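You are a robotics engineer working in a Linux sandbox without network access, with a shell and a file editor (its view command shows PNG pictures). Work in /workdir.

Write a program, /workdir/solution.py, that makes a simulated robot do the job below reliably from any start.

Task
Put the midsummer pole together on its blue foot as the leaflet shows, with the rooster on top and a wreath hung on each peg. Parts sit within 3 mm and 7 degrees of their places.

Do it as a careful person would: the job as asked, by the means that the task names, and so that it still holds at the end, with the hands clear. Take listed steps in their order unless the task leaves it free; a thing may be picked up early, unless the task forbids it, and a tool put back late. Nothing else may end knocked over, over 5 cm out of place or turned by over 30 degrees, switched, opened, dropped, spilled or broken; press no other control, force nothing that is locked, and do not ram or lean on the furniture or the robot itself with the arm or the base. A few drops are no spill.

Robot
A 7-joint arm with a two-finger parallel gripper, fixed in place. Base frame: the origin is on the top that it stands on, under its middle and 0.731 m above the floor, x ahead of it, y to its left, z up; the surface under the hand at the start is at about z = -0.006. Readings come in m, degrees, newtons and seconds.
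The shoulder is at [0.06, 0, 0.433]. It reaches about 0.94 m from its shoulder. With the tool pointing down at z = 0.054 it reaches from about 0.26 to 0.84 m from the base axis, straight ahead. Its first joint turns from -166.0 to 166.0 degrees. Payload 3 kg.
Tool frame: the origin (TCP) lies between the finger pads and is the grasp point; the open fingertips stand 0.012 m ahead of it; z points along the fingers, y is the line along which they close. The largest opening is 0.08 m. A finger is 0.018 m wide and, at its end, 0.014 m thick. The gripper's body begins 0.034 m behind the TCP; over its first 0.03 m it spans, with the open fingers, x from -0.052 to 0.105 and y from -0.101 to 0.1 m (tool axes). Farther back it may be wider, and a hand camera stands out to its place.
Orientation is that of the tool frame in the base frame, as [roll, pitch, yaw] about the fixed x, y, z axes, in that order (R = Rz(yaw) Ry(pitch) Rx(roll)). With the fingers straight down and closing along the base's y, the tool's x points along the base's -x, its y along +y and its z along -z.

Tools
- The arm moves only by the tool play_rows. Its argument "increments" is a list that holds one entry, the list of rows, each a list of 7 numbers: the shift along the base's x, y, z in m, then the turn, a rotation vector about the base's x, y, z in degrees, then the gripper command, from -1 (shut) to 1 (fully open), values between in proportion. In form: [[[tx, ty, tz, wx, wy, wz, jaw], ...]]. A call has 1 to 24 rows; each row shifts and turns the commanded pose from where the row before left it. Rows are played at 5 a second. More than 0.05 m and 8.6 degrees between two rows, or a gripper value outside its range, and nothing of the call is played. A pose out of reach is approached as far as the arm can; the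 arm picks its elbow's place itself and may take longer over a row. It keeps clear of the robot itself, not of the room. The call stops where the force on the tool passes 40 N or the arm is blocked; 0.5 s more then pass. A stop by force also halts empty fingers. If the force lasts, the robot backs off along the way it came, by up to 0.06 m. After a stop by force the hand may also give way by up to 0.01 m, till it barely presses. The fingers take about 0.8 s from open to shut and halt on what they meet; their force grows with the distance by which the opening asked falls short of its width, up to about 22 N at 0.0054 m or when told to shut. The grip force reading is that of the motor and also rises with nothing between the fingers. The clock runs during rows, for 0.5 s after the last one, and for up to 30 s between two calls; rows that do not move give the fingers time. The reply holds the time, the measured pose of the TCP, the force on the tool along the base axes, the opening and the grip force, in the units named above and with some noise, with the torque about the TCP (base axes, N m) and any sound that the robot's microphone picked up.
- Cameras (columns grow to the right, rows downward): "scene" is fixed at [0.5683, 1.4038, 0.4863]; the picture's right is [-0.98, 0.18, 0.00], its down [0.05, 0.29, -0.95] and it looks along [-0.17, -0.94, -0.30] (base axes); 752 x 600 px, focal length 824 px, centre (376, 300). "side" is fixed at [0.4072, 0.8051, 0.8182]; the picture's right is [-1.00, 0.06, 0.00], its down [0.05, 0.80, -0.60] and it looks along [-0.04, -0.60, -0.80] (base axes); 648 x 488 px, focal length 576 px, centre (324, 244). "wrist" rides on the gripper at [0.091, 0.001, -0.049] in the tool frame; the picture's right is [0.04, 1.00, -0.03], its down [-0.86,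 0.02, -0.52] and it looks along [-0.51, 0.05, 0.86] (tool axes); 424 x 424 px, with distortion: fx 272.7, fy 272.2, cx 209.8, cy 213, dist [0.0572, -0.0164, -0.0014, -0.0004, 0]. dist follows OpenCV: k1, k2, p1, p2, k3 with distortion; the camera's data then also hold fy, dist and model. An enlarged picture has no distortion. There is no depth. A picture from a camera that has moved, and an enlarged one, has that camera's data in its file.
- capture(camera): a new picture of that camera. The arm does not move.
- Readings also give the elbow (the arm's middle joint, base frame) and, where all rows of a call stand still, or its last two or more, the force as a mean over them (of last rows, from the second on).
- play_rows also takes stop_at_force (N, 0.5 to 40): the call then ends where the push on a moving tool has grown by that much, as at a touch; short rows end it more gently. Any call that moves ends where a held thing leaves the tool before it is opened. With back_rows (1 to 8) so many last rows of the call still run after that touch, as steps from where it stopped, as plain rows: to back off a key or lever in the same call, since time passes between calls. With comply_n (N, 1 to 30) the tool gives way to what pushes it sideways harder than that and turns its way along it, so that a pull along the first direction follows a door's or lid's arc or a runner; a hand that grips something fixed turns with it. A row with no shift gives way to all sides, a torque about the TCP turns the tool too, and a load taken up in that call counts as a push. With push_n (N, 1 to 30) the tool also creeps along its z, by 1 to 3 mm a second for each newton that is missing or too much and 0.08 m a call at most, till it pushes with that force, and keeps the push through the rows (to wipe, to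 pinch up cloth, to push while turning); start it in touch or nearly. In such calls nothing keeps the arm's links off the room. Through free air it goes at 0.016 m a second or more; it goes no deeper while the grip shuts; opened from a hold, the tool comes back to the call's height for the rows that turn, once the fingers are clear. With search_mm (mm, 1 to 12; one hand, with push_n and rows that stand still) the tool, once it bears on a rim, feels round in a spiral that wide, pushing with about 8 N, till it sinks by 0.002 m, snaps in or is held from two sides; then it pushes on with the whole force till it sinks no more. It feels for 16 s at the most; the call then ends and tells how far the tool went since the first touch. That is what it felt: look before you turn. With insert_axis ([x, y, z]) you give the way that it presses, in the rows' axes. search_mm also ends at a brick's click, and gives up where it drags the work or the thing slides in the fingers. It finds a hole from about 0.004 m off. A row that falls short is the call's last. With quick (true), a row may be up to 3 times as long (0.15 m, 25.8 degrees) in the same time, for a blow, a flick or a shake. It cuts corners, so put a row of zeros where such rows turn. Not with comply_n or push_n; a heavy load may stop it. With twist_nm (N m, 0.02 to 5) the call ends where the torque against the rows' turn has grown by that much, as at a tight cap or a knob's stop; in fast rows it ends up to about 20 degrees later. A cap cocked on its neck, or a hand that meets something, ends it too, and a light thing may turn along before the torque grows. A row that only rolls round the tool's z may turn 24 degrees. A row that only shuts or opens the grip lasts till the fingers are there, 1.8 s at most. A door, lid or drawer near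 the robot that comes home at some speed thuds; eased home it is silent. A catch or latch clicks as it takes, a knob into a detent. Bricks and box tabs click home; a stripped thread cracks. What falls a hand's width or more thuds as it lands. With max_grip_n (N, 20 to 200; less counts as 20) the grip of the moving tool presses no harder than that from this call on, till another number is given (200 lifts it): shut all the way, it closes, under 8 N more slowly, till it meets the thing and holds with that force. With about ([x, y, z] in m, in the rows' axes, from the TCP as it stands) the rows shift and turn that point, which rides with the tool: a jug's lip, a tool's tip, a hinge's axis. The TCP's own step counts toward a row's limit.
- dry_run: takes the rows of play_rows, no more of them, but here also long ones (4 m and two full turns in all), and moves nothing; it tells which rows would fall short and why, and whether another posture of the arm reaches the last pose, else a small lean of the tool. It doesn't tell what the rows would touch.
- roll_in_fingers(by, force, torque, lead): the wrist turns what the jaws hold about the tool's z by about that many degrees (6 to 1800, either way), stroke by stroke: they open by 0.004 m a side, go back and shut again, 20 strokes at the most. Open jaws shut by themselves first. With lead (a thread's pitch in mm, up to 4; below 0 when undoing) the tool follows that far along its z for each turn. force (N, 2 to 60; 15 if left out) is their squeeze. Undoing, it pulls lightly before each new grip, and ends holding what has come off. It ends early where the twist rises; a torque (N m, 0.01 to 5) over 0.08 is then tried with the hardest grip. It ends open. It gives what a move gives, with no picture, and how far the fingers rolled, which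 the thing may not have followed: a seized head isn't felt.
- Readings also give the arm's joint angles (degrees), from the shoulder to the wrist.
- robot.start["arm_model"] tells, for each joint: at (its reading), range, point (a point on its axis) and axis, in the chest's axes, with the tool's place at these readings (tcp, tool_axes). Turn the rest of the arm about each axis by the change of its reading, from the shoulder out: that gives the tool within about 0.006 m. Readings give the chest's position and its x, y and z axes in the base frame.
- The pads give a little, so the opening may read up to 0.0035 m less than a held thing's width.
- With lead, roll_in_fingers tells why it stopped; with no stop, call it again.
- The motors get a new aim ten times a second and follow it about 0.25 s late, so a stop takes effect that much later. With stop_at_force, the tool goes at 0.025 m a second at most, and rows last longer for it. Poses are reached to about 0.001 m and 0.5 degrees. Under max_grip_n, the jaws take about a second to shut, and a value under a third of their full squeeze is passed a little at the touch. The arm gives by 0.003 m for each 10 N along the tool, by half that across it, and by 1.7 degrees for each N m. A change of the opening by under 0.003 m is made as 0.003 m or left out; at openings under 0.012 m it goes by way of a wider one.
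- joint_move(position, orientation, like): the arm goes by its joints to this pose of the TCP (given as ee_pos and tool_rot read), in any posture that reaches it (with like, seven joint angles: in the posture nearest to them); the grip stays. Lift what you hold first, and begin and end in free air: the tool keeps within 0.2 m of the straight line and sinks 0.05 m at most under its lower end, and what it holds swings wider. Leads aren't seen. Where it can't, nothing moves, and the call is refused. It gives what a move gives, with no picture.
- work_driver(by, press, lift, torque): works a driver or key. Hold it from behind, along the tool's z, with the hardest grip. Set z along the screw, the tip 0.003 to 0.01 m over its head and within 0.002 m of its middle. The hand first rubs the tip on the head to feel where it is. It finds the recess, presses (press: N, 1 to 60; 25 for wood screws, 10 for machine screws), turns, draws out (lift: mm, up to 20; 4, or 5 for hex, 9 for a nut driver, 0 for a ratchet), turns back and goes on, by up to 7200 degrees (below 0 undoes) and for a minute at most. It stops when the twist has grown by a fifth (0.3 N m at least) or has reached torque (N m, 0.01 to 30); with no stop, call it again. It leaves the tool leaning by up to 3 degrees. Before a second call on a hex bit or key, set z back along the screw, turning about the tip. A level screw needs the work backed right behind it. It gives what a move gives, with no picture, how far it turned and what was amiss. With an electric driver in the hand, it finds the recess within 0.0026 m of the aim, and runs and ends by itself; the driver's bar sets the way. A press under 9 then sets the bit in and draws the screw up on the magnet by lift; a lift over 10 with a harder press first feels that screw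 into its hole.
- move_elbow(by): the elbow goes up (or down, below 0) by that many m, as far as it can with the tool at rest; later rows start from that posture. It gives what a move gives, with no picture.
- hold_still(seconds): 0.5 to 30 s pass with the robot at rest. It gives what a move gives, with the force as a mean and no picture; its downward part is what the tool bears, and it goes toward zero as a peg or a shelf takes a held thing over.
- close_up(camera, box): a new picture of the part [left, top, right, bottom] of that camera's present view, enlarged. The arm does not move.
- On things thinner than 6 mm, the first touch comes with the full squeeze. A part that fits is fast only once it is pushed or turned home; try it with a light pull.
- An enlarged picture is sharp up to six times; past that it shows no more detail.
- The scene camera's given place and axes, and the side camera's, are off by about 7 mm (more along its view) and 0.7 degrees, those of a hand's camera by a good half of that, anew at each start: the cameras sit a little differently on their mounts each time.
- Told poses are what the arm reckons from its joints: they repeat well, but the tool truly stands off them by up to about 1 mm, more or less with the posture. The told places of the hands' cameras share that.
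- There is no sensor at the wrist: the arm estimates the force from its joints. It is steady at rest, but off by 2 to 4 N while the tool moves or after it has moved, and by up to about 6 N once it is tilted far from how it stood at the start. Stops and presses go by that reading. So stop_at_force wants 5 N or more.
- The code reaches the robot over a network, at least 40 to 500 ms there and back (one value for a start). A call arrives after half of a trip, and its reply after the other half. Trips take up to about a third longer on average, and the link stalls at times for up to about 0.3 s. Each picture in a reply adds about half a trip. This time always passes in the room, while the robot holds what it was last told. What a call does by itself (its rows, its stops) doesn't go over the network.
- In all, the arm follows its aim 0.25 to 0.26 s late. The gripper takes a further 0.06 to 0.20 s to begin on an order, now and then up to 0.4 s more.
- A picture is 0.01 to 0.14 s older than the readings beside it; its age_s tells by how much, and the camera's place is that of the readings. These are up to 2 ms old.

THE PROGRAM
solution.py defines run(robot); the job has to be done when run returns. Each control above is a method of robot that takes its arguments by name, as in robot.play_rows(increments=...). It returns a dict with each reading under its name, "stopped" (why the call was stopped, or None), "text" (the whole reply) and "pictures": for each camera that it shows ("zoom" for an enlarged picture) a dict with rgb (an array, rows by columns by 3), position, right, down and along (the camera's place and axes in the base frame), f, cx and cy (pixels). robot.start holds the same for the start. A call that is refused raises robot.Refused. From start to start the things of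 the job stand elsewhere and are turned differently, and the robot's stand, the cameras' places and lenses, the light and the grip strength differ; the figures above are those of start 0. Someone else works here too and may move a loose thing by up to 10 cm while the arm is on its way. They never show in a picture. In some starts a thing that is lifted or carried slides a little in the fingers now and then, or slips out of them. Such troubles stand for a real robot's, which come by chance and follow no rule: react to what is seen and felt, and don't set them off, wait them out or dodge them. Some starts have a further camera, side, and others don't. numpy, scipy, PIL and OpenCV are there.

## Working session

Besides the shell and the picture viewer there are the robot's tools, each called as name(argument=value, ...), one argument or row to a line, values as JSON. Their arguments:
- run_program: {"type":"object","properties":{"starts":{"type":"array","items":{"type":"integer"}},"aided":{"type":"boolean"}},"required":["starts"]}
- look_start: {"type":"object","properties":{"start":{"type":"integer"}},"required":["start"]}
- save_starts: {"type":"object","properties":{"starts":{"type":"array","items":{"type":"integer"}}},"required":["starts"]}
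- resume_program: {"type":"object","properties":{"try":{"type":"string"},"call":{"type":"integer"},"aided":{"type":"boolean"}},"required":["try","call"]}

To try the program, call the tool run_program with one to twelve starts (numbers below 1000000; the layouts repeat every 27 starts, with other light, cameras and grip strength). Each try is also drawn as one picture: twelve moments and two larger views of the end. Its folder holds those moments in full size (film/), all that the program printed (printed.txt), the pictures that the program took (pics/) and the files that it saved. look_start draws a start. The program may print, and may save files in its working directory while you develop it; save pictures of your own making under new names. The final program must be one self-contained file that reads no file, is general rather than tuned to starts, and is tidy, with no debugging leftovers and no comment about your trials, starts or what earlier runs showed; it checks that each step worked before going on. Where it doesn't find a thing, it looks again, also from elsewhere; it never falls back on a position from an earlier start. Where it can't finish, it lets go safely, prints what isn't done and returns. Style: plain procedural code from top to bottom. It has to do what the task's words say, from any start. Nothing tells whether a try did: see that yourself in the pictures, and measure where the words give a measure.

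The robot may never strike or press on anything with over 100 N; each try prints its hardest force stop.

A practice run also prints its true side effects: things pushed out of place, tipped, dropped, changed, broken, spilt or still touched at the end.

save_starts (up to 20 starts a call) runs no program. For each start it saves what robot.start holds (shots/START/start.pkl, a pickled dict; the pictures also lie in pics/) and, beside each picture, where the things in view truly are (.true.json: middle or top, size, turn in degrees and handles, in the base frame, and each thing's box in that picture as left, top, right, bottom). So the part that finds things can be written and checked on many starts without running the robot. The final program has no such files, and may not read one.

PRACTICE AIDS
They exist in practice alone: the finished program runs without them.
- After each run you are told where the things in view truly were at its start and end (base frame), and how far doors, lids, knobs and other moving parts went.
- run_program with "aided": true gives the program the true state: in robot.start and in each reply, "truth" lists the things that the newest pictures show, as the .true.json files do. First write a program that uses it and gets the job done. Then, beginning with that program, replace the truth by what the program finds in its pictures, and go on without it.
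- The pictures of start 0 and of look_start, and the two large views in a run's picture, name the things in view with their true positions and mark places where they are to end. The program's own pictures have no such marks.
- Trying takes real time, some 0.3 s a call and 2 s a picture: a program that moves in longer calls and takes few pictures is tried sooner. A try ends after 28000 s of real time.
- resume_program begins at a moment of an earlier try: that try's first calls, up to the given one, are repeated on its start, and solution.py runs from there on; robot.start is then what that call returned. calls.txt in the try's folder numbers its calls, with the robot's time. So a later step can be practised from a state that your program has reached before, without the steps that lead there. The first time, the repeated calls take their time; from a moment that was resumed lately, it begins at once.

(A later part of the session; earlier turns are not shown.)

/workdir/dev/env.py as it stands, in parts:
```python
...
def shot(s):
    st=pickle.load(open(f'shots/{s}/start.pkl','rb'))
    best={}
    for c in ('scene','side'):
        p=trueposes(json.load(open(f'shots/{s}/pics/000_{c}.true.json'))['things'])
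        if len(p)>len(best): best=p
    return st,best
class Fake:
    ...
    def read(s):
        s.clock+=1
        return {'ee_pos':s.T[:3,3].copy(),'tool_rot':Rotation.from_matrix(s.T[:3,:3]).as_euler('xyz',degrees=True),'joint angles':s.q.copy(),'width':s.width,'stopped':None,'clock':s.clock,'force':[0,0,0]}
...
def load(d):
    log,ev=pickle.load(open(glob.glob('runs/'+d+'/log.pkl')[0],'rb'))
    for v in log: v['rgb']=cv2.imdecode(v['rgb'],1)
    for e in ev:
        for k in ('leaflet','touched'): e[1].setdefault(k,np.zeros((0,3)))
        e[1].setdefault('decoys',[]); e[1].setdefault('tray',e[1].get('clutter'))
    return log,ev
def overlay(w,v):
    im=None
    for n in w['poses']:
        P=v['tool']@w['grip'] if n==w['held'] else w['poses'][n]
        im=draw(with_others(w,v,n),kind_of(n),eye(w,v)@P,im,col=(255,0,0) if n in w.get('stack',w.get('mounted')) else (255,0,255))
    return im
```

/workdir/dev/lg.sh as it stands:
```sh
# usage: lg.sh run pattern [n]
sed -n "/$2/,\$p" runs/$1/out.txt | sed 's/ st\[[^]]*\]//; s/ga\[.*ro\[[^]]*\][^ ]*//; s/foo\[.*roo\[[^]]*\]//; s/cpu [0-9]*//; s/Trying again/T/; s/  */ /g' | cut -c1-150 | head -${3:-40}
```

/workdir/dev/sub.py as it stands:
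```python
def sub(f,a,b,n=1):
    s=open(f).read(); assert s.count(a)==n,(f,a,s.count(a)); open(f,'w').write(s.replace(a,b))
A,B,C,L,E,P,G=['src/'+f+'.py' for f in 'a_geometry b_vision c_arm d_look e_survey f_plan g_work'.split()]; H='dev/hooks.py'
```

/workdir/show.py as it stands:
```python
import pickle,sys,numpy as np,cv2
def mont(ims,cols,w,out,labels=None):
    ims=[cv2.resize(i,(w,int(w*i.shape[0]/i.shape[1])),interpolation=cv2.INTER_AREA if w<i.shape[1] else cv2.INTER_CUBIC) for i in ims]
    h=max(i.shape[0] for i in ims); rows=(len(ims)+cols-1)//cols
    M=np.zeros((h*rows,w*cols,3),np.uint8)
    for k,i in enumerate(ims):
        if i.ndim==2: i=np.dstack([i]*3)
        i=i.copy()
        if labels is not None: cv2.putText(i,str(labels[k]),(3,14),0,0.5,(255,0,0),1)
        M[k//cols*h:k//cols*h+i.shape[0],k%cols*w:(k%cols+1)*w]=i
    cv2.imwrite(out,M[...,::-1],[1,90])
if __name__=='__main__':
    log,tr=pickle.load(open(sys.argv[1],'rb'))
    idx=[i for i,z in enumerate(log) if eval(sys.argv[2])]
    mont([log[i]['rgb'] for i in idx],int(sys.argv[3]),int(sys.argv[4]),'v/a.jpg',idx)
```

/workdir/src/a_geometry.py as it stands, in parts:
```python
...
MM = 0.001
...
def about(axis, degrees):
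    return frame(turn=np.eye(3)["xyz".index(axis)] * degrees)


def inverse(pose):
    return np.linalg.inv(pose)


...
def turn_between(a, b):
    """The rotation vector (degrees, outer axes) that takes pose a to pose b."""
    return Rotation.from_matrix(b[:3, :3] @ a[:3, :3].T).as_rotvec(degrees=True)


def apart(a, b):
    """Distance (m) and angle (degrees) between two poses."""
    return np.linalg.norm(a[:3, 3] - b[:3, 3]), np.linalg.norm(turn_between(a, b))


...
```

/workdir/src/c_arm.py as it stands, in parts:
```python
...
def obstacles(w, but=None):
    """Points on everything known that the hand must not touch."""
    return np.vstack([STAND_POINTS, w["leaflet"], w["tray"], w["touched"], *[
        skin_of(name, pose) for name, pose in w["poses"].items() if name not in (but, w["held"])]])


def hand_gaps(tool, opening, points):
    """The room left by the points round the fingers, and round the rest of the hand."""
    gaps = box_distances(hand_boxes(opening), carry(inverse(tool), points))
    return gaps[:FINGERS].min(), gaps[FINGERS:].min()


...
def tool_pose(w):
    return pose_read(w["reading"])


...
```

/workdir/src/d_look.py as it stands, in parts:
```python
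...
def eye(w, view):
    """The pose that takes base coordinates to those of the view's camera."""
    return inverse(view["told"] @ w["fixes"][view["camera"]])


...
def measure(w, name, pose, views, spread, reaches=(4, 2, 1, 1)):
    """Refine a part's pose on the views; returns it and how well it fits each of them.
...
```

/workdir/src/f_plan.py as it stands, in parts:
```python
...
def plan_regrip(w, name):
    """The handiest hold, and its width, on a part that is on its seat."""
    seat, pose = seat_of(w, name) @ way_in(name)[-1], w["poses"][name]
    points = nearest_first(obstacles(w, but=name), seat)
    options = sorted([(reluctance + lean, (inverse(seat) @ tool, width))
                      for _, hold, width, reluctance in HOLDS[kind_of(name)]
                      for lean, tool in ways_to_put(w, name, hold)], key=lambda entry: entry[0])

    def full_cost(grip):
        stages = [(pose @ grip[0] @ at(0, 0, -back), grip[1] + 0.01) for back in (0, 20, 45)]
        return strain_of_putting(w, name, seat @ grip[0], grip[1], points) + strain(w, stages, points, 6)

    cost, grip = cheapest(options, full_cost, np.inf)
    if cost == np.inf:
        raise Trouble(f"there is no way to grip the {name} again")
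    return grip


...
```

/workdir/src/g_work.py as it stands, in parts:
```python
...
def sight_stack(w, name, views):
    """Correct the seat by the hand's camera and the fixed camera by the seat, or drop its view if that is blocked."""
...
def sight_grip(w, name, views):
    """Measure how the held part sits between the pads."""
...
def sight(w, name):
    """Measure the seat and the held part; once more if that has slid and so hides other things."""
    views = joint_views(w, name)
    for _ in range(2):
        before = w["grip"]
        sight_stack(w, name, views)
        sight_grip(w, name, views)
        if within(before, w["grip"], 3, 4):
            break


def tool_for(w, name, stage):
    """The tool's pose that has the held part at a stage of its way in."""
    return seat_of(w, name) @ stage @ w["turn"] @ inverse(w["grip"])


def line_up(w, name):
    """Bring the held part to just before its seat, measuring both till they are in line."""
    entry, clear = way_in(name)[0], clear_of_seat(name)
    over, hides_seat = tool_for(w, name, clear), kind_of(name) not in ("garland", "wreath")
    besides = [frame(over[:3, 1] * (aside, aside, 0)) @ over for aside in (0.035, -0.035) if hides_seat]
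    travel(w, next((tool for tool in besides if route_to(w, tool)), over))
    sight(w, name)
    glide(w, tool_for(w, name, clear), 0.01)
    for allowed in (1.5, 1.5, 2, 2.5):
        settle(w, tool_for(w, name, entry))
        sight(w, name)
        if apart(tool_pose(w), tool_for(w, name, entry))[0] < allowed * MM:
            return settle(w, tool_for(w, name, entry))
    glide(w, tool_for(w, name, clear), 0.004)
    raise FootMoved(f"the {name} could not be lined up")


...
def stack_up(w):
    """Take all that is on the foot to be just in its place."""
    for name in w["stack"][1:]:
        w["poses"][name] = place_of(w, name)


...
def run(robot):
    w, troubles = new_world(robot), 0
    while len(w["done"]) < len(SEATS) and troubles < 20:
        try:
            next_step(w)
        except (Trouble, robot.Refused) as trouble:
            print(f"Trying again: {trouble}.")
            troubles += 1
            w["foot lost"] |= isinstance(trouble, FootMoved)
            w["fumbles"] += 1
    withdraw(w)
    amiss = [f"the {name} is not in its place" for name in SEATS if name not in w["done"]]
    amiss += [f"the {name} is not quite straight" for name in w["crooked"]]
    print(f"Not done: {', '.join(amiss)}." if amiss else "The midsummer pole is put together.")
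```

```bash
cd /workdir && f(){ sed 's/ga\[[^]]*\][^ ]* cr/cr/; s/sp\[[^]]*\][^ ]* //; s/cpu [0-9]*//; s/Trying again/T/; s/  */ /g; s/; the commanded.*one//' | cut -c1-190; }; grep -B9 -A3 "SOUND" runs/035_start2728/out.txt | f; echo ----; grep -B10 -A3 "SOUND" runs/035_start2723/out.txt | f; echo ----; sed -n '/locate garland/,/inspect garland/p' runs/035_start2723/out.txt | f | head -12; echo ----;  sed -n '/locate garland/,/inspect garland/p' runs/035_start2721/out.txt | f; grep -o "ga\[[^]]*\][^ ]*" runs/035_start2721/out.txt | tr '\n' ' '; echo; sed -n '/locate rooster/,/inspect rooster/p' runs/035_start2721/out.txt | f
```

```text
[935] e107 grip [-5.3 0.3 -0.6] [ 0.2 -8.1 0.7] 31 [0.66 0.48] st[ 0.4 0.8 0. -0.2 -0.1 -0.1 -0.1 0. -1.1 0.2][0.73 0.8 ] at [ 5.6 -1.3 18.2]
[935] e109 grip [0. 0. 0.] [0. 0. 0.] 31 [0.66 0.48] st[ 0.4 0.8 0.1 -0.1 -0.1 -0.1 -0.1 0. 0. 0. ][0.73 0.8 ] at [ 5.6 -1.3 18.2]
[943] e111 grip [ 2.1 -0.3 -0.7] [-0.1 4. -0.7] 31 [0.61 0.51] st[ 0.3 0.5 0.3 -0.2 -0.1 0. -0.2 -0.1 0.3 0.3][0.72 0.78] at [-2.3 0. 18.4]
[943] e113 grip [0. 0.2 0. ] [-0.2 -0.1 0. ] 31 [0.63 0.5 ] st[ 0.3 0.5 0.3 -0.2 -0.1 0. -0.2 -0.1 0. 0. ][0.72 0.78] at [-2.4 0.1 18.4]
 stop 958.8 stopped in row 8: [-0.6, -0.6, 0.8] [0.3 0.3 0.8]
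[971] e114 inspect rooster err [ 420.73 -238.71 232.62] cr[0.75 0.69]0.6/3 fi[0.74 0.77]2.8/7 se[0.52 0.78]2.3/0 ro[0.68 0.61]2.2/0
[978] e115 inspect first wreath err [ 390.34 -180.55 134.59] cr[0.63 0.7 ]0.4/2 fi[0.74 0.74]2.9/7 se[0.69 0.69]4.0/2 ro[0.58 0.33]2.1/1
[978] regrip h226 t-32 [0. 5.23 9.95] 
[1003] e117 grip [ 1.6 0.2 -1.2] [ 0.5 0.9 -1.1] 1 [0.63 0.68] st[-2.2 -2.1 0.9 0. 0.1 2.3 0.7 -0.5 1.8 2.8][0.65 0.74] at [-3.3 -0.6 1.7]
 SOUND 1018.1 thud
 stop 1018.1 the held thing left the tool [1.0, 0.8, -0.2] [ 24.3 -37.8 118.9]
T: the first wreath slipped out of the fingers.
[1047] recognise True foo[ 419.92 -240.38 13.61] pol[ 420.38 -242.64 82.7 ] gar[ 419.98 -242.69 93.51] cro[ 419.64 -244.78 150.41] spi[ 421.21 -245.98 181.37] sec[ 411.13 -313.36 130.46] roo
----
[962] e110 grip [-0.6 0.1 0.3] [-0.8 -1.1 0.2] 1 [0.64 0.65] st[ 2.2 -1.9 0. 0. 0.2 -0.5 1.7 -0.6 -0.1 -0.1][0.8 0.73] at [ -0.6 -20.5 6.3]
[985] e111 inspect first wreath err [ 312.7 -238.56 138.09] cr[0.68 0.78]1.7/2 ro[0.55 0.56]1.6/1 se[0.71 0. ]5.0/15 fi[0.76 0.77]1.1/3
[993] e112 inspect second wreath err [ 437.49 -265.18 136.98] cr[0.62 0.65]1.0/2 ro[0.52 0.35]1.8/1 se[0.66 0.71]4.6/15 fi[0.73 0.65]1.7/4
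[993] regrip h311 t-28 [0. 5.23 9.95] 
[1010] e114 grip [ 1.1 0.1 -1. ] [-0.3 -0.9 -0.5] 31 [0.76 0.64] st[ 1. -3.6 0.4 -0.2 -1.4 -2.2 -2. 0.1 0.7 -0.7][0.78 0.72] at [ 3.3 -1.1 1.1]
[1031] e115 inspect spire err [ 372.05 -230.14 184.34] cr[0.64 0.76]0.5/2 ro[0.38 0.66]1.0/1 fi[0.73 0.66]1.3/4
T: the second wreath did not sit well.
T: the foot is not where it was.
[1064] e117 inspect spire err [ 372.97 -229.94 184.2 ] cr[0.64 0.82]0.5/2 ro[0.37 0.37]0.7/2 fi[0.73 0.66]2.2/4
T: the foot is not where it was.
 SOUND 1081.0 thud
 stop 1081.0 stopped in row 8: the held thing left the tool [-0.8, 0.3, -1.0] [ 7.1 -36.9 143.1]
T: the second wreath slipped out of the fingers.
[1102] e119 inspect spire err [ 371.89 -231.32 183.46] cr[0.65 0.74]0.9/4 ro[0.4 0.63]2.2/5 fi[0.74 0.71]2.8/4
----
[152] locate garland [294.76 10.08 8.32] [0.65 0.64] up 1.00 low 0.0 
[152] plan 19.9 h87 t45 h170 t45 [ 1.45 2. 15.46] 
[172] picked, width 53.4 [295.11 8.33 58.33]
 stop 173.7 the held thing left the tool [-0.2, -0.6, 0.2] [226.9 100.3 4.6]
T: the garland slipped out of the fingers.
[204] recognise True foo[ 377.86 -232.04 15.85] pol[ 378.05 -231.99 85.17] cro[ 199.44 -140.53 10.63] spi[ 322.29 -152.04 26.51] fir[ 460.74 -378.46 30.07] sec[ 489.25 -473.5 30.07] gar[316.
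[222] locate garland [316.81 10.56 6.04] [0.63 0.61] up 0.99 low -5.8 
[222] plan 21.1 h65 t37 h153 t45 [-2. -1.45 15.46] 
[251] picked, width 55.8 [316.84 9.2 57.42]
[257] e22 grip [ 0.5 0.1 -0.2] [-0.1 0.4 0.2] 1 [0.68 0.68] st[ 0.1 -0.5 0.3 0.1 -0.1 -0.1 0. 0. 0.4 -1.2][0.86 0.81] at [ 0.2 0.2 108.4]
[262] e24 grip [-0.2 0.3 0. ] [ 0. -0.3 -0.8] 1 [0.74 0.72] st[-0.4 -0.5 0.2 -0.2 -0.1 0. 0. 0. 0.1 0. ][0.87 0.83] at [ 0.5 -0.3 93.3]
[272] e26 grip [ 0.5 0. -0.3] [0. 0.2 0.2] 1 [0.75 0.71] st[-0.1 -0.5 0.4 0.1 -0.1 -0.1 0. 0. -0.1 0.9][0.84 0.82] at [ 0.1 0.9 59.6]
----
[166] locate garland [352.45 3.83 8.4 ] [0.67 0.7 ] up 0.99 low -5.1 
[166] plan 15.3 h52 t37 h203 t45 [-2. -1.45 15.46] 
[192] picked, width 53.2 [353.11 3.19 59.18]
[202] e17 grip [ 0.4 0.7 -0.2] [-0.8 -0.4 -0.9] 1 [0.7 0.7] st[ 0.9 -0.6 0.2 0.1 0. -0.1 0. 0. 0.3 -2.4][0.85 0.81] at [ -0.8 1.5 107.5]
[208] e19 grip [0. 0. 0.] [-0.1 0.3 0. ] 1 [0.7 0.7] st[ 0.8 -0.8 0. 0.1 -0.1 -0.1 0. 0. 0. 0.2][0.87 0.83] at [ 0.1 -0.2 93.1]
[218] e21 grip [-0.6 0. 0.2] [ 0.2 -0.1 0.2] 1 [0.74 0.74] st[ 1.5 -0.6 0.1 0.1 0. 0. 0. 0. -0.8 0.7][0.77 0.82] at [-0.6 -0.1 57.8]
 stop 224.1 stopped in row 9: [-1.6, 0.5, 0.4] [ 0.7 -1. 55.6]
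[226] e23 grip [ 0.8 0. -0.5] [0.1 0. 0.1] 1 [0.72 0.73] st[ 1. -0.7 0.2 0.2 -0.1 0.3 0. 0. 0. 0.8][0.79 0.86] at [-0.6 -0.1 58.4]
LATE DROP garland 44.7
Width then 11.0
 stop 234.8 the held thing left the tool [-1.4, 2.0, -1.0] [ 0.1 0.2 42.1]
T: the garland slipped out of the fingers.
[250] e24 inspect garland err [ 442. -294.8 97.89] ga[0.71 0.69]0.4/0
ga[0.71 0.69]0.4/0 ga[0.72 0.72]0.3/1 ga[0.76 0.71]0.3/1 ga[0.74 0.72]0.5/0 ga[0.76 0.72]0.3/1 ga[0.68 0.67]0.8/1 ga[0.53 0.58]0.3/2 ga[0.58 0.57]0.7/1 ga[0.58 0.64]0.7/6 ga[0.69 0.68]0.9/3 ga[0.59 0.68]0.9/3 ga[0.57 0.6 ]1.0/3 
[438] locate rooster [ 499.14 -380.68 29.45] [0.6 0.64] up 1.00 low 0.2 
[438] plan 7.2 h8 t-30 h347 t-30 [-16.25 0. 38.36] 
[456] picked, width 11.0 [ 499.86 -382.21 78.77]
[462] e50 grip [0.1 0.3 0.3] [-0.1 2.6 0.2] 31 [0.47 0.72] st[-0.9 -0.4 -0.6 -0.2 -0.1 0. 0.2 -0.1 1.1 -1.1][0.77 0.7 ] at [ 0.6 35.2 33.5]
[471] e52 grip [ 0.2 0.2 -1.1] [ 0.2 -2.4 0.1] 31 [0.55 0.58] st[-1.3 -0.1 -0.1 -0.2 -0.1 -0.1 0.1 -0.2 -0.1 0.4][0.78 0.78] at [-0.7 -0.8 17.7]
[478] e54 grip [ 0.5 -0.2 0.8] [-0.2 2.8 0.1] 31 [0.55 0.59] st[-1.2 0. -0.1 -0.3 -0.1 -0.1 0.1 -0.2 0. 0. ][0.79 0.76] at [-0.4 -0.4 17. ]
[484] e56 grip [-0.1 0.2 -1. ] [ 0.2 -2.5 0. ] 31 [0.51 0.69] st[-1.7 0.1 -0.1 0. 0. 0. 0.2 0. -0.1 -0.1][0.79 0.77] at [-0.3 0.3 18.5]
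[491] e58 grip [ 0.2 -0.1 1.1] [-0.4 3.5 -0.2] 1 [0.33 0.68] st[-1.3 -0.1 0. -0.2 -0.1 -0.1 0.1 -0.2 0.1 0.1][0.79 0.76] at [ 0.8 0. 16.9]
T: the rooster could not be lined up.
[514] e59 inspect spire err [ 442.09 -294.35 185.54] cr[0.81 0.78]0.6/1 sp[0.76 0.74]0.9/0
[518] e61 grip [-0.7 0.2 0.8] [ 0.1 -0.5 0.3] 1 [0.51 0.7 ] st[-1. -0.6 -0.9 -0.3 -0.1 0.1 0.3 -0.2 0.2 -0.8][0.77 0.71] at [ 1.2 34.9 34.1]
[524] e63 grip [ 0.8 0. -1.4] [ 0.4 -2.3 0.2] 31 [0.55 0.7 ] st[-1.9 -0.4 -0.3 -0.3 -0.2 0. 0.3 -0.3 -0.5 0.4][0.79 0.78] at [-0.1 -0.3 18.2]
[530] e65 grip [-0.7 0.1 -0.2] [ 0.4 -1.1 0.2] 31 [0.57 0.59] st[-1.6 -0.4 0. -0.3 -0.2 0. 0.2 -0.2 0.2 0.3][0.79 0.75] at [-0.5 0.1 17.8]
LATE DROP rooster 5.2
Width then 11.0
 stop 543.2 the held thing left the tool [0.4, 0.6, 0.9] [-0.3 -0.1 4.8]
T: the rooster slipped out of the fingers.
[554] e66 inspect rooster err [ 443.13 -295.34 237.69] cr[0.76 0.8 ]0.5/1 ro[0.71 0.53]1.6/1
```

```bash
cd /workdir && cat > dev/t13.py <<'EOF'
exec(open('dev/env.py').read())
log,ev=load('035_start2723')
ims=[]
for i in (116,118):
    fn,w,a,_=ev[i]; vs=[log[k] for k in a[1]]; w['poses'].update({n:w['inspected'][n] for n in w['stack']})
    print(fn,w['poses']['foot'][:3,3]*1000,turn_between(np.eye(4),w['poses']['foot']),w['fixes']['scene'][:3,3]*1000)
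    ims+=[cv2.resize(overlay(w,v),(800 if v['camera']=='scene' else 640,640)) for v in vs]
for i,e in enumerate(ev):
    if i>95 and e[0] in('sight_stack','inspect'): print(i,e[0],e[1]['poses']['foot'][:3,3]*1000,turn_between(np.eye(4),e[1]['poses']['foot']),e[1]['fixes']['scene'][:3,3]*1000)
cv2.imwrite('v/a.jpg',np.vstack([np.hstack(ims[:2]),np.hstack(ims[2:])])[...,::-1])
log,ev=load('035_start2721')
fn,w,a,_=ev[24]; vs=[dict(v) for v in log if v['clock']>=w['reading']['clock'] and 'inspect' in v['tag']][:4]
stack_up(w)
for s in range(0,90,10):
    p,sh=measure(w,'garland',w['poses']['garland']@about('z',s),vs[1::2],(1,1,1,1,1,4)); print(s,turn_between(w['poses']['garland'],p)[2].round(),sh)
EOF
python3 - < dev/t13.py
```

```text
sight_stack [ 377.09 -231.4     4.14] [ 0.01 -0.01 -9.01] [-3.7   1.08 -9.77]
sight_stack [ 377.9  -230.84    4.03] [ 0.01 -0.01 -9.11] [-3.7   1.08 -9.77]
96 sight_stack [ 376.68 -232.16    5.02] [ 0.01 -0.01 -9.17] [-3.82  0.61 -9.88]
98 inspect [ 376.18 -232.31    4.19] [ 0.01 -0.01 -9.1 ] [-4.66  0.85 -9.88]
99 inspect [ 377.21 -231.67    4.7 ] [ 0.01 -0.01 -8.79] [-4.66  0.85 -9.88]
100 sight_stack [ 376.81 -230.96    4.81] [ 0.01 -0.01 -9.07] [-4.66  0.85 -9.88]
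102 sight_stack [ 377.52 -235.15    4.9 ] [ 0.01 -0.01 -9.34] [-3.98  0.84 -9.79]
104 inspect [ 377.54 -235.12    4.88] [ 0.01 -0.01 -9.32] [-3.97  0.78 -9.71]
105 sight_stack [ 376.68 -229.96    4.73] [ 0.01 -0.01 -9.17] [-3.97  0.78 -9.71]
107 sight_stack [ 378.12 -232.44    4.83] [ 0.01 -0.01 -9.21] [-3.48  0.74 -9.75]
109 sight_stack [ 378.65 -232.64    4.85] [ 0.01 -0.01 -9.22] [-3.04  0.34 -9.77]
111 inspect [ 378.51 -232.22    4.72] [ 0.01 -0.01 -9.2 ] [-2.97  0.42 -9.8 ]
112 inspect [ 378.49 -231.36    4.46] [ 0.01 -0.01 -9.05] [-2.97  0.42 -9.8 ]
113 sight_stack [ 377.49 -231.56    4.37] [ 0.01 -0.01 -8.82] [-2.97  0.42 -9.8 ]
115 inspect [ 377.88 -235.26    4.8 ] [ 0.01 -0.01 -9.04] [-3.7   1.08 -9.77]
116 sight_stack [ 377.09 -231.4     4.14] [ 0.01 -0.01 -9.01] [-3.7   1.08 -9.77]
117 inspect [ 377.09 -231.4     4.14] [ 0.01 -0.01 -9.01] [-3.7   1.08 -9.77]
118 sight_stack [ 377.9  -230.84    4.03] [ 0.01 -0.01 -9.11] [-3.7   1.08 -9.77]
119 inspect [ 377.9  -230.84    4.03] [ 0.01 -0.01 -9.11] [-3.7   1.08 -9.77]
125 sight_stack [ 376.86 -231.02    3.48] [ 0.01 -0.01 -9.22] [-3.7   1.08 -9.77]
127 sight_stack [ 376.34 -231.16    3.42] [ 0.01 -0.01 -9.15] [-3.7   1.08 -9.77]
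129 inspect [ 376.1  -231.52    3.29] [ 0.01 -0.01 -9.15] [-3.7   1.08 -9.77]
130 inspect [ 376.48 -231.53    3.02] [ 0.01 -0.01 -8.95] [-3.7   1.08 -9.77]
0 -0.0 [0.7  0.68]
10 0.0 [0.7  0.68]
20 18.0 [0.6  0.57]
30 32.0 [0.62 0.57]
40 40.0 [0.59 0.57]
50 52.0 [0.62 0.57]
60 59.0 [0.59 0.58]
70 73.0 [0.61 0.58]
80 90.0 [0.7  0.68]
```

View /workdir/v/a.jpg

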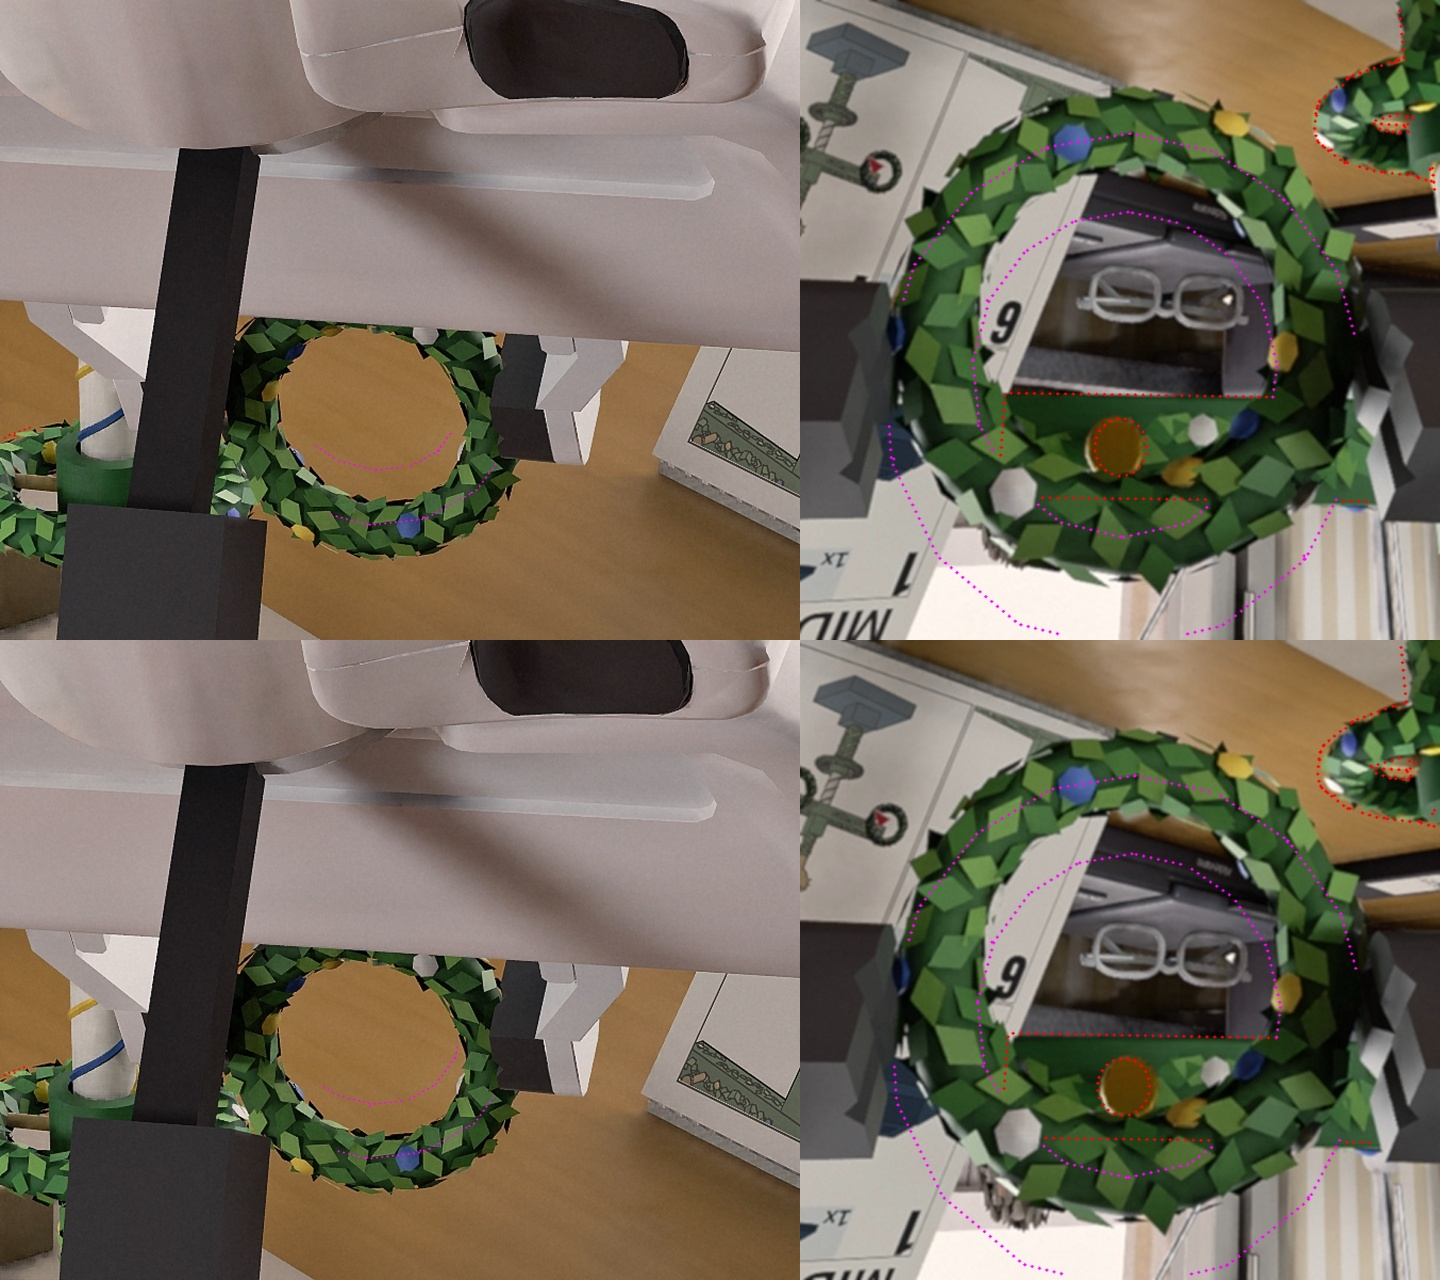

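```bash
cd /workdir && sed -n '/locate first wreath/,$p' runs/035_start2721/out.txt | sed 's/ st\[[^]]*\]//; s/sp\[[^]]*\][^ ]* //; s/ro\[[^]]*\][^ ]* //; s/cpu [0-9]*//; s/Trying again/T/; s/  */ /g' | cut -c1-170; cat > dev/t13.py <<'EOF'
exec(open('dev/env.py').read())
log,ev=load('035_start2721')
ims=[]
for i,e in enumerate(ev):
    if e[0]=='sight_stack' and 'wreath' in e[2][0]:
        w=e[1]; v=log[e[2][1][0]]; im=cv2.resize(v['rgb'],(470,375)); cv2.putText(im,'%d %s'%(i,e[2][0]),(5,20),0,0.7,(255,0,0),2); ims.append(im)
ims=(ims+[ims[0]*0]*12)[:12]
cv2.imwrite('v/a.jpg',np.vstack([np.hstack(ims[k:k+4]) for k in (0,4,8)])[...,::-1])
EOF
python3 - < dev/t13.py
```

```text
[563] locate first wreath [ 460.06 -414.8 31.37] [0.68 0.64] up 0.00 low -0.6 
[563] plan 5.1 h174 t44 h347 t-45 [-8.58 30.1 0. ] 
[589] picked, width 8.4 [ 460.61 -415. 80.77]
[600] e72 grip [ 0.4 1.1 -1.1] [-1. 0.5 -1.7] 1 [0. 0.7] [0.8 0.75] at [ -1.2 -36.9 8.1]
[606] e74 grip [ 0.4 0. -0.2] [-0.1 -0.1 0.1] 1 [0. 0.71] [0.83 0.77] at [ 0.3 -23.3 6.3]
LATE DROP first wreath -7.6
Width then 8.7
 stop 614.1 the held thing left the tool [0.1, 0.9, -0.1] [-0.3 -5.8 5.8]
T: the first wreath slipped out of the fingers.
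[627] e75 inspect first wreath err [ 499.58 -331. 137.54] ga[0.68 0.67]0.8/1 cr[0.72 0.75]0.6/3 fi[0.6 0.35]3.1/6
[635] locate second wreath [ 505.3 -513.3 31.78] [0.75 0.78] up -0.01 low -0.2 
[635] plan 8.7 h73 t14 h253 t16 [-0. 8.21 -2.2 ] 
[669] picked, width 52.1 [ 505.33 -513.58 81.94]
[680] e81 grip [ 0.5 0.3 -0.7] [-0.9 -0.4 -1.9] 1 [0.76 0.73] [0.77 0.75] at [ 0.2 -37.2 6.5]
[686] e83 grip [ 0.6 0.4 -0.3] [-2.2 1.6 0.9] 31 [0.69 0.72] [0.77 0.74] at [ -0.1 -23. 5.6]
LATE DROP second wreath -2.4
Width then 0.0
 stop 698.9 the held thing left the tool [-3.0, 6.3, 4.6] [ 2.6 -1.4 8.1]
T: the second wreath slipped out of the fingers.
[716] e84 inspect second wreath err [ 413.16 -235.32 138.79] ga[0.53 0.58]0.3/2 cr[0.71 0.76]0.9/1 fi[0.67 0.73]4.8/1 se[0.78 0.72]3.0/7
[716] regrip h80 t-33 [3.7 3.7 9.95] 
[748] e86 grip [-0.1 0.2 -0.3] [-1.5 -0.3 -0.2] 1 [0.74 0.71] [0.82 0.85] at [2.3 0.4 2.4]
[768] e87 inspect spire err [ 445.1 -298.97 185.14] ga[0.58 0.57]0.7/1 cr[0.74 0.81]0.2/1 fi[0.74 0.72]4.6/1
T: the second wreath did not sit well.
[777] e89 grip [ 0.9 0.1 -0.4] [ 0.1 -0.6 0.2] 1 [0.71 0.74] [0.84 0.71] at [ -2.2 -38.6 6.3]
[780] e91 grip [-0.6 0.1 0.1] [-1.2 1.2 -0.2] 31 [0.71 0.74] [0.8 0.76] at [ 0. -21.8 6.1]
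[817] e92 inspect second wreath err [ 414.98 -233.6 140.5 ] ga[0.58 0.64]0.7/6 cr[0.8 0.61]0.6/1 fi[0.68 0.76]4.7/1 se[0.77 0.7 ]0.2/1
[835] e93 inspect first wreath err [ 499.89 -328.9 138.36] ga[0.69 0.68]0.9/3 cr[0.7 0.75]0.5/1 fi[0.74 0.77]5.1/1 se[0.67 0. ]2.4/1
[835] regrip h346 t-45 [-26.59 -13.15 0. ] 
[854] e95 grip [ 2.1 1. -2.2] [ 0.4 0.1 -1.7] 1 [0. 0.79] [0.85 0.75] at [-0.2 0.9 4.5]
[854] e97 grip [0. 0. 0.] [0. 0. 0.] 1 [0. 0.79] [0.83 0.75] at [-0.2 0.9 4.5]
[874] e98 inspect spire err [ 441.44 -294.64 186.16] ga[0.59 0.68]0.9/3 cr[0.79 0.81]0.9/1 se[0.72 0. ]1.8/2
T: the first wreath did not sit well.
[886] e100 grip [-1.2 0.1 0.1] [-0.5 -0.6 -0.2] 1 [0. 0.75] [0.83 0.75] at [ 0.8 -38.3 7.1]
[891] e102 grip [ 0.3 0.1 -0.3] [-0.3 0. -0.1] 1 [0. 0.78] [0.82 0.77] at [ 0. -22.6 6.5]
[917] e103 inspect first wreath err [ 498.09 -333.5 139.92] ga[0.57 0.6 ]1.0/3 cr[0.74 0.74]0.4/1 se[0.72 0.59]0.6/0 fi[0.83 0.74]2.0/2
The midsummer pole is put together.
```

View /workdir/v/a.jpg

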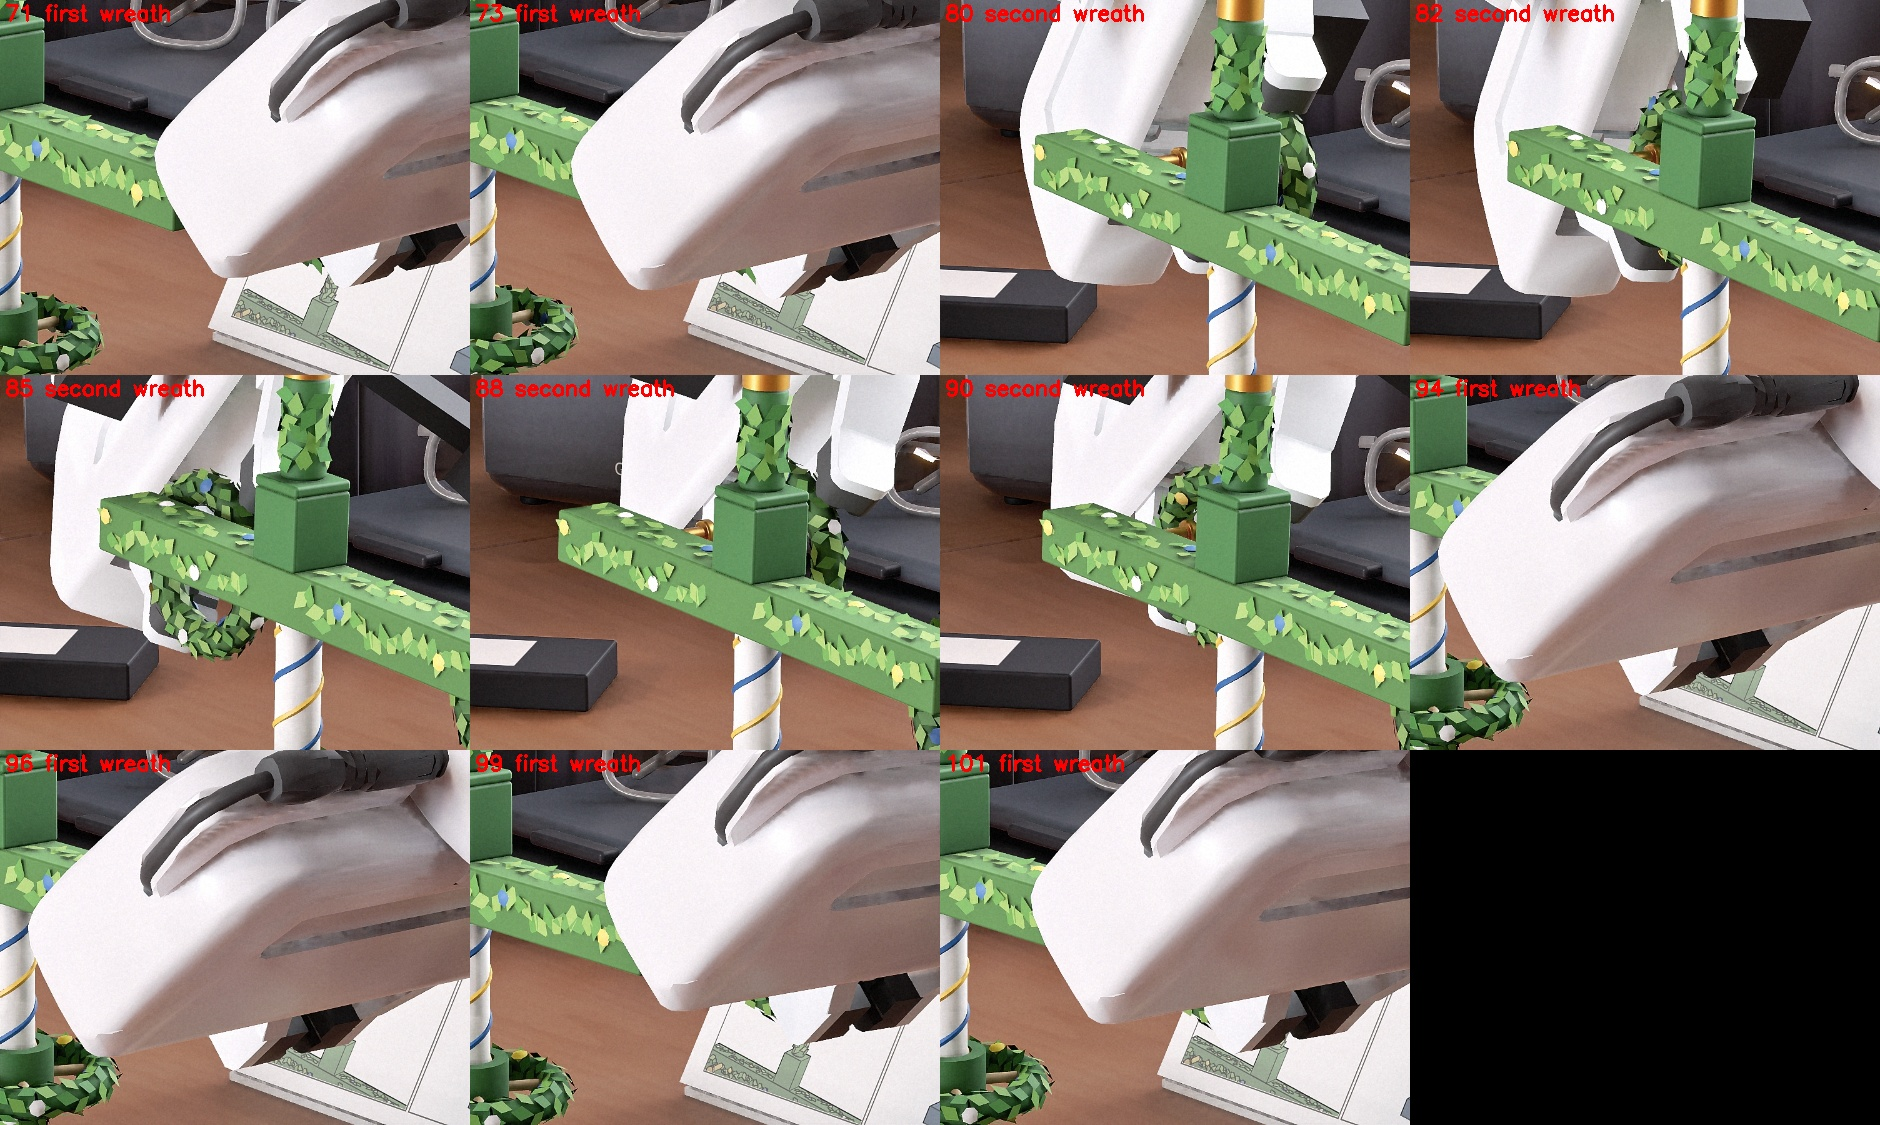

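```bash
cd /workdir && python3 - <<'EOF'
exec(open('dev/sub.py').read())
sub(G,'''        before = w["grip"]
        sight_stack(w, name, views)
        sight_grip(w, name, views)
''','''        before = w["grip"]
        try:
            sight_stack(w, name, views)
        except FootMoved:
            sight_grip(w, name, views)
            sight_stack(w, name, views)
        sight_grip(w, name, views)
''')
sub(G,'''        if apart(tool_pose(w), tool_for(w, name, entry))[0] < allowed * MM:
''','''        if apart(tool_pose(w) @ w["grip"], tool_for(w, name, entry) @ w["grip"])[0] < allowed * MM:
''')
sub(G,"for allowed in (1.5, 1.5, 2, 2.5):","for allowed in (1.3, 1.5, 2, 2.5):")
sub(P,'''    options = sorted([(reluctance + lean, (inverse(seat) @ tool, width))''','''    options = sorted([(3 * reluctance + lean, (inverse(seat) @ tool, width))''')
sub(P,'''    """The handiest hold, and its width, on a part that is on its seat."""''','''    """The surest handy hold, and its width, on a part that is on its seat."""''')
EOF
cat > dev/t13.py <<'EOF'
exec(open('dev/env.py').read())
old={}
for f in sorted(glob.glob('/workdir/src_old33/*.py')): exec(open(f).read(),old)
st=shot(2)[0]
for d in sorted(glob.glob('runs/03[25]_start*'))[K::2]:
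    log,ev=load(d[5:]); w=[e for e in ev if e[0]=='inspect'][-1][1]; w['robot']=Fake(st); stack_up(w); o=[]
    for n in ('first wreath','second wreath','rooster','crossbar'):
        for f in (old['plan_regrip'],plan_regrip):
            try: h,wd=f(w,n); T=w['poses'][n]@h; o.append('%d%s g%.0f'%(wd*1000,(inverse(h)[[0,2],3]*1000).round() if wd>.04 else '',1000*min(hand_gaps(T,wd+0.01,obstacles(w,but=n)))))
            except Exception as e: o.append('none')
        o.append('|')
    print(d[-4:],*o)
EOF
for k in 0 1; do (echo K=$k; cat dev/t13.py) | python3 - > dev/o$((k+1)).txt 2>&1 & done; wait; cat dev/o1.txt dev/o2.txt
```

```text
2709 53[-6.  9.] g10 53[-6.  9.] g10 | 9 g11 9 g9 | 12 g10 12 g10 | 15 g8 15 g6 |
2711 9 g11 9 g14 | 53[-6.  9.] g6 53[-6.  9.] g6 | 12 g10 12 g10 | 15 g10 15 g6 |
2713 9 g11 9 g14 | 53[-6. 10.] g10 53[-6. 10.] g10 | 12 g10 12 g10 | 15 g6 15 g6 |
2716 53[-6. 10.] g10 53[-6. 10.] g10 | 9 g11 9 g9 | 12 g10 12 g10 | 15 g2 15 g5 |
2718 9 g9 9 g9 | 53[-6. 10.] g10 9 g9 | 12 g10 12 g10 | 15 g6 15 g6 |
2721 9 g11 9 g11 | 53[-6. 10.] g6 53[-0.  4.] g7 | 12 g10 12 g10 | 15 g6 15 g6 |
2728 53[-6.  9.] g10 9 g9 | 9 g9 9 g9 | 12 g10 12 g10 | 15 g6 15 g6 |
2710 9 g11 9 g9 | 9 g14 9 g14 | 12 g10 12 g10 | 15 g6 15 g6 |
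2712 9 g11 9 g9 | 53[-6.  9.] g6 53[0. 4.] g7 | 12 g10 12 g10 | 15 g10 15 g6 |
2715 9 g11 9 g9 | 53[-6. 10.] g6 53[0. 4.] g7 | 12 g10 12 g10 | 15 g6 15 g6 |
2717 9 g11 9 g14 | 53[-6. 10.] g6 53[-0.  4.] g7 | 12 g10 12 g10 | 15 g11 15 g6 |
2719 53[-6. 10.] g10 53[-6. 10.] g10 | 9 g11 9 g14 | 12 g10 12 g10 | 15 g10 15 g5 |
2723 53[-6.  9.] g10 9 g7 | 53[-6.  9.] g10 9 g9 | 12 g10 12 g10 | 15 g10 15 g5 |
2730 9 g9 9 g9 | 9 g9 9 g9 | 12 g10 12 g10 | 15 g6 15 g6 |
```

```bash
cd /workdir && python3 - <<'EOF'
import glob,re,numpy as np
tot=0
for d in sorted(glob.glob('runs/02[4-9]_*')+glob.glob('runs/03*')):
    L=open(d+'/out.txt').read().splitlines(); part=None
    for i,l in enumerate(L):
        if '] locate' in l: part=l.split('locate ')[1].split(' [')[0]
        if '  plan ' in l and '[' in l[8:]: plan=l
        if 'picked, width' in l and 'wreath' in part:
            tot+=1
            wd=float(l.split('width ')[1].split()[0])
            if wd>40:
                b=np.linalg.norm(np.array(plan.split('[')[2].split(']')[0].split(),float))
                print(d[5:],plan.split()[2],wd,'bite %.1f'%b,re.sub(' +',' ',L[i+1])[:75])
print(tot)
EOF
```

```text
024_start2700 12.5 51.7 bite 11.2 [721] e87 grip [ 0. -0.2 0. ] [0.1 0.4 0.1] 1 [0.75 0.68] st[ 2.1 -1.1 1.2 
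024_start2705 13.3 52.1 bite 11.2 [512] e59 grip [ 1.9 0. -1.4] [-0.3 1.6 0.5] 1 [0.71 0.74] st[ 1.4 -1.7 0. Traceback (most recent call last):
  File "<stdin>", line 4, in <module>
FileNotFoundError: [Errno 2] No such file or directory: 'runs/025_start2704/out.txt'
```

```bash
cd /workdir && python3 - <<'EOF'
import glob,re,numpy as np
tot=0
for d in sorted(glob.glob('runs/02[4-9]_*/out.txt')+glob.glob('runs/03*/out.txt')):
    L=open(d).read().splitlines(); part=''
    for i,l in enumerate(L):
        if '] locate' in l: part=l.split('locate ')[1].split(' [')[0]
        if '  plan ' in l and '[' in l[8:]: plan=l
        if 'picked, width' in l and 'wreath' in part:
            tot+=1
            wd=float(l.split('width ')[1].split()[0])
            if wd>40:
                b=np.linalg.norm(np.array(plan.split('[')[2].split(']')[0].split(),float))
                print(d[5:-8],plan.split()[2],wd,'bite %.1f'%b,re.sub(' +',' ',L[i+1])[:55])
print(tot)
EOF
```

```text
024_start2700 12.5 51.7 bite 11.2 [721] e87 grip [ 0. -0.2 0. ] [0.1 0.4 0.1] 1 [0.75 0.6
024_start2705 13.3 52.1 bite 11.2 [512] e59 grip [ 1.9 0. -1.4] [-0.3 1.6 0.5] 1 [0.71 0.
028_start2702 9.5 52.2 bite 4.0 [798] e80 grip [-0.4 -0.5 -0.3] [ 0.9 -0.1 -0.4] 31 [0.
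028_start2704 8.4 51.9 bite 8.5 [721] e68 grip [-0.3 0. 0. ] [ 0.2 0.3 -0.4] 1 [0.74 0.
028_start2707 9.0 51.9 bite 8.5 [844] e79 grip [-0.3 -0.2 -0.7] [0.5 0.2 0.1] 1 [0.82 0
029_start2707 9.9 53.1 bite 8.5 [2042] e140 grip [-1.6 -0.2 4.8] [ 0.4 -3.1 0.5] 31 [0.
030_start4 9.6 51.6 bite 11.2 [1014] e76 grip [ 0.1 -0.3 -0.5] [ 3.2 1.9 -0.4] 31 [0.
031_start14 12.6 51.8 bite 4.0 [1011] e90 grip [ 1.6 -0.1 -0.2] [ 0.4 -0.8 0.9] 1 [0.5
031_start2706 14.0 53.6 bite 8.5 [1100] e101 grip [ 2. -0.7 -0.9] [ 1.7 -0.4 0.8] 1 [0.7
031_start4 9.8 53.2 bite 11.2 [1182] e99 grip [-1.5 -0.5 0.6] [ 0.4 -0.3 0.1] 1 [0.72
032_start2709 11.6 53.4 bite 11.2 [570] e65 grip [-0.4 -0.7 -0.1] [1.1 0. 1.1] 1 [0.71 0.
032_start2711 10.6 51.7 bite 11.2 [655] e73 grip [-1.4 0.3 1.4] [-1.2 0.9 -1.5] 1 [0.75 0
032_start2712 8.1 51.8 bite 8.5 [626] e72 grip [0.2 0.2 2.3] [-1.7 0.1 -0.2] 1 [0.75 0.
032_start2713 10.0 53.6 bite 4.0 [916] e83 grip [-2.1 -0.3 1.1] [ 0.2 0.9 -0.6] 1 [0.68 
032_start2715 9.3 51.8 bite 4.0 [770] e68 grip [0.1 0. 0.1] [1.1 0.1 0.9] 31 [0.71 0.65
032_start2716 7.2 52.1 bite 11.2 [527] e57 grip [ 1.2 -0.3 -0.3] [ 0.7 -1.5 0.1] 1 [0.75
032_start2717 8.8 52.1 bite 8.5 [643] e64 grip [ 0.2 -0.3 -0.5] [ 0.2 -0.9 0.5] 1 [0.75
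032_start2719 9.6 53.4 bite 11.2 [724] e63 grip [-0.7 0.8 -0.2] [-1.7 -0.1 -0.6] 1 [0.58
033_start2720 10.2 53.4 bite 11.2 [573] e55 grip [ 1.3 0.4 -0.9] [-1.5 0.8 -0.1] 1 [0.77 
033_start2721 9.3 52.1 bite 8.5 [662] e68 grip [-0.2 0.1 -0.2] [-0.3 0. -1.5] 1 [0.63 0
033_start2727 11.7 51.7 bite 11.2 [702] e67 grip [ 1.6 0.5 -0.7] [-0.5 -0.6 -2.9] 31 [0.7
034_start2724 10.3 53.3 bite 11.2 [763] e75 grip [ 0.5 -0.4 -1.3] [ 0.7 1.2 -0.1] 1 [0.79
035_start2721 8.7 52.1 bite 8.5 [680] e81 grip [ 0.5 0.3 -0.7] [-0.9 -0.4 -1.9] 1 [0.76
035_start2723 11.4 51.8 bite 11.2 [1175] e126 grip [2.7 0.2 1.1] [-0.7 1. -0.2] 31 [0.67]
035_start2728 25.0 52.0 bite 11.2 [1102] e125 grip [ 0.1 -0.1 -0.1] [-0.9 0.3 -0.7] 1 [0.
88
```

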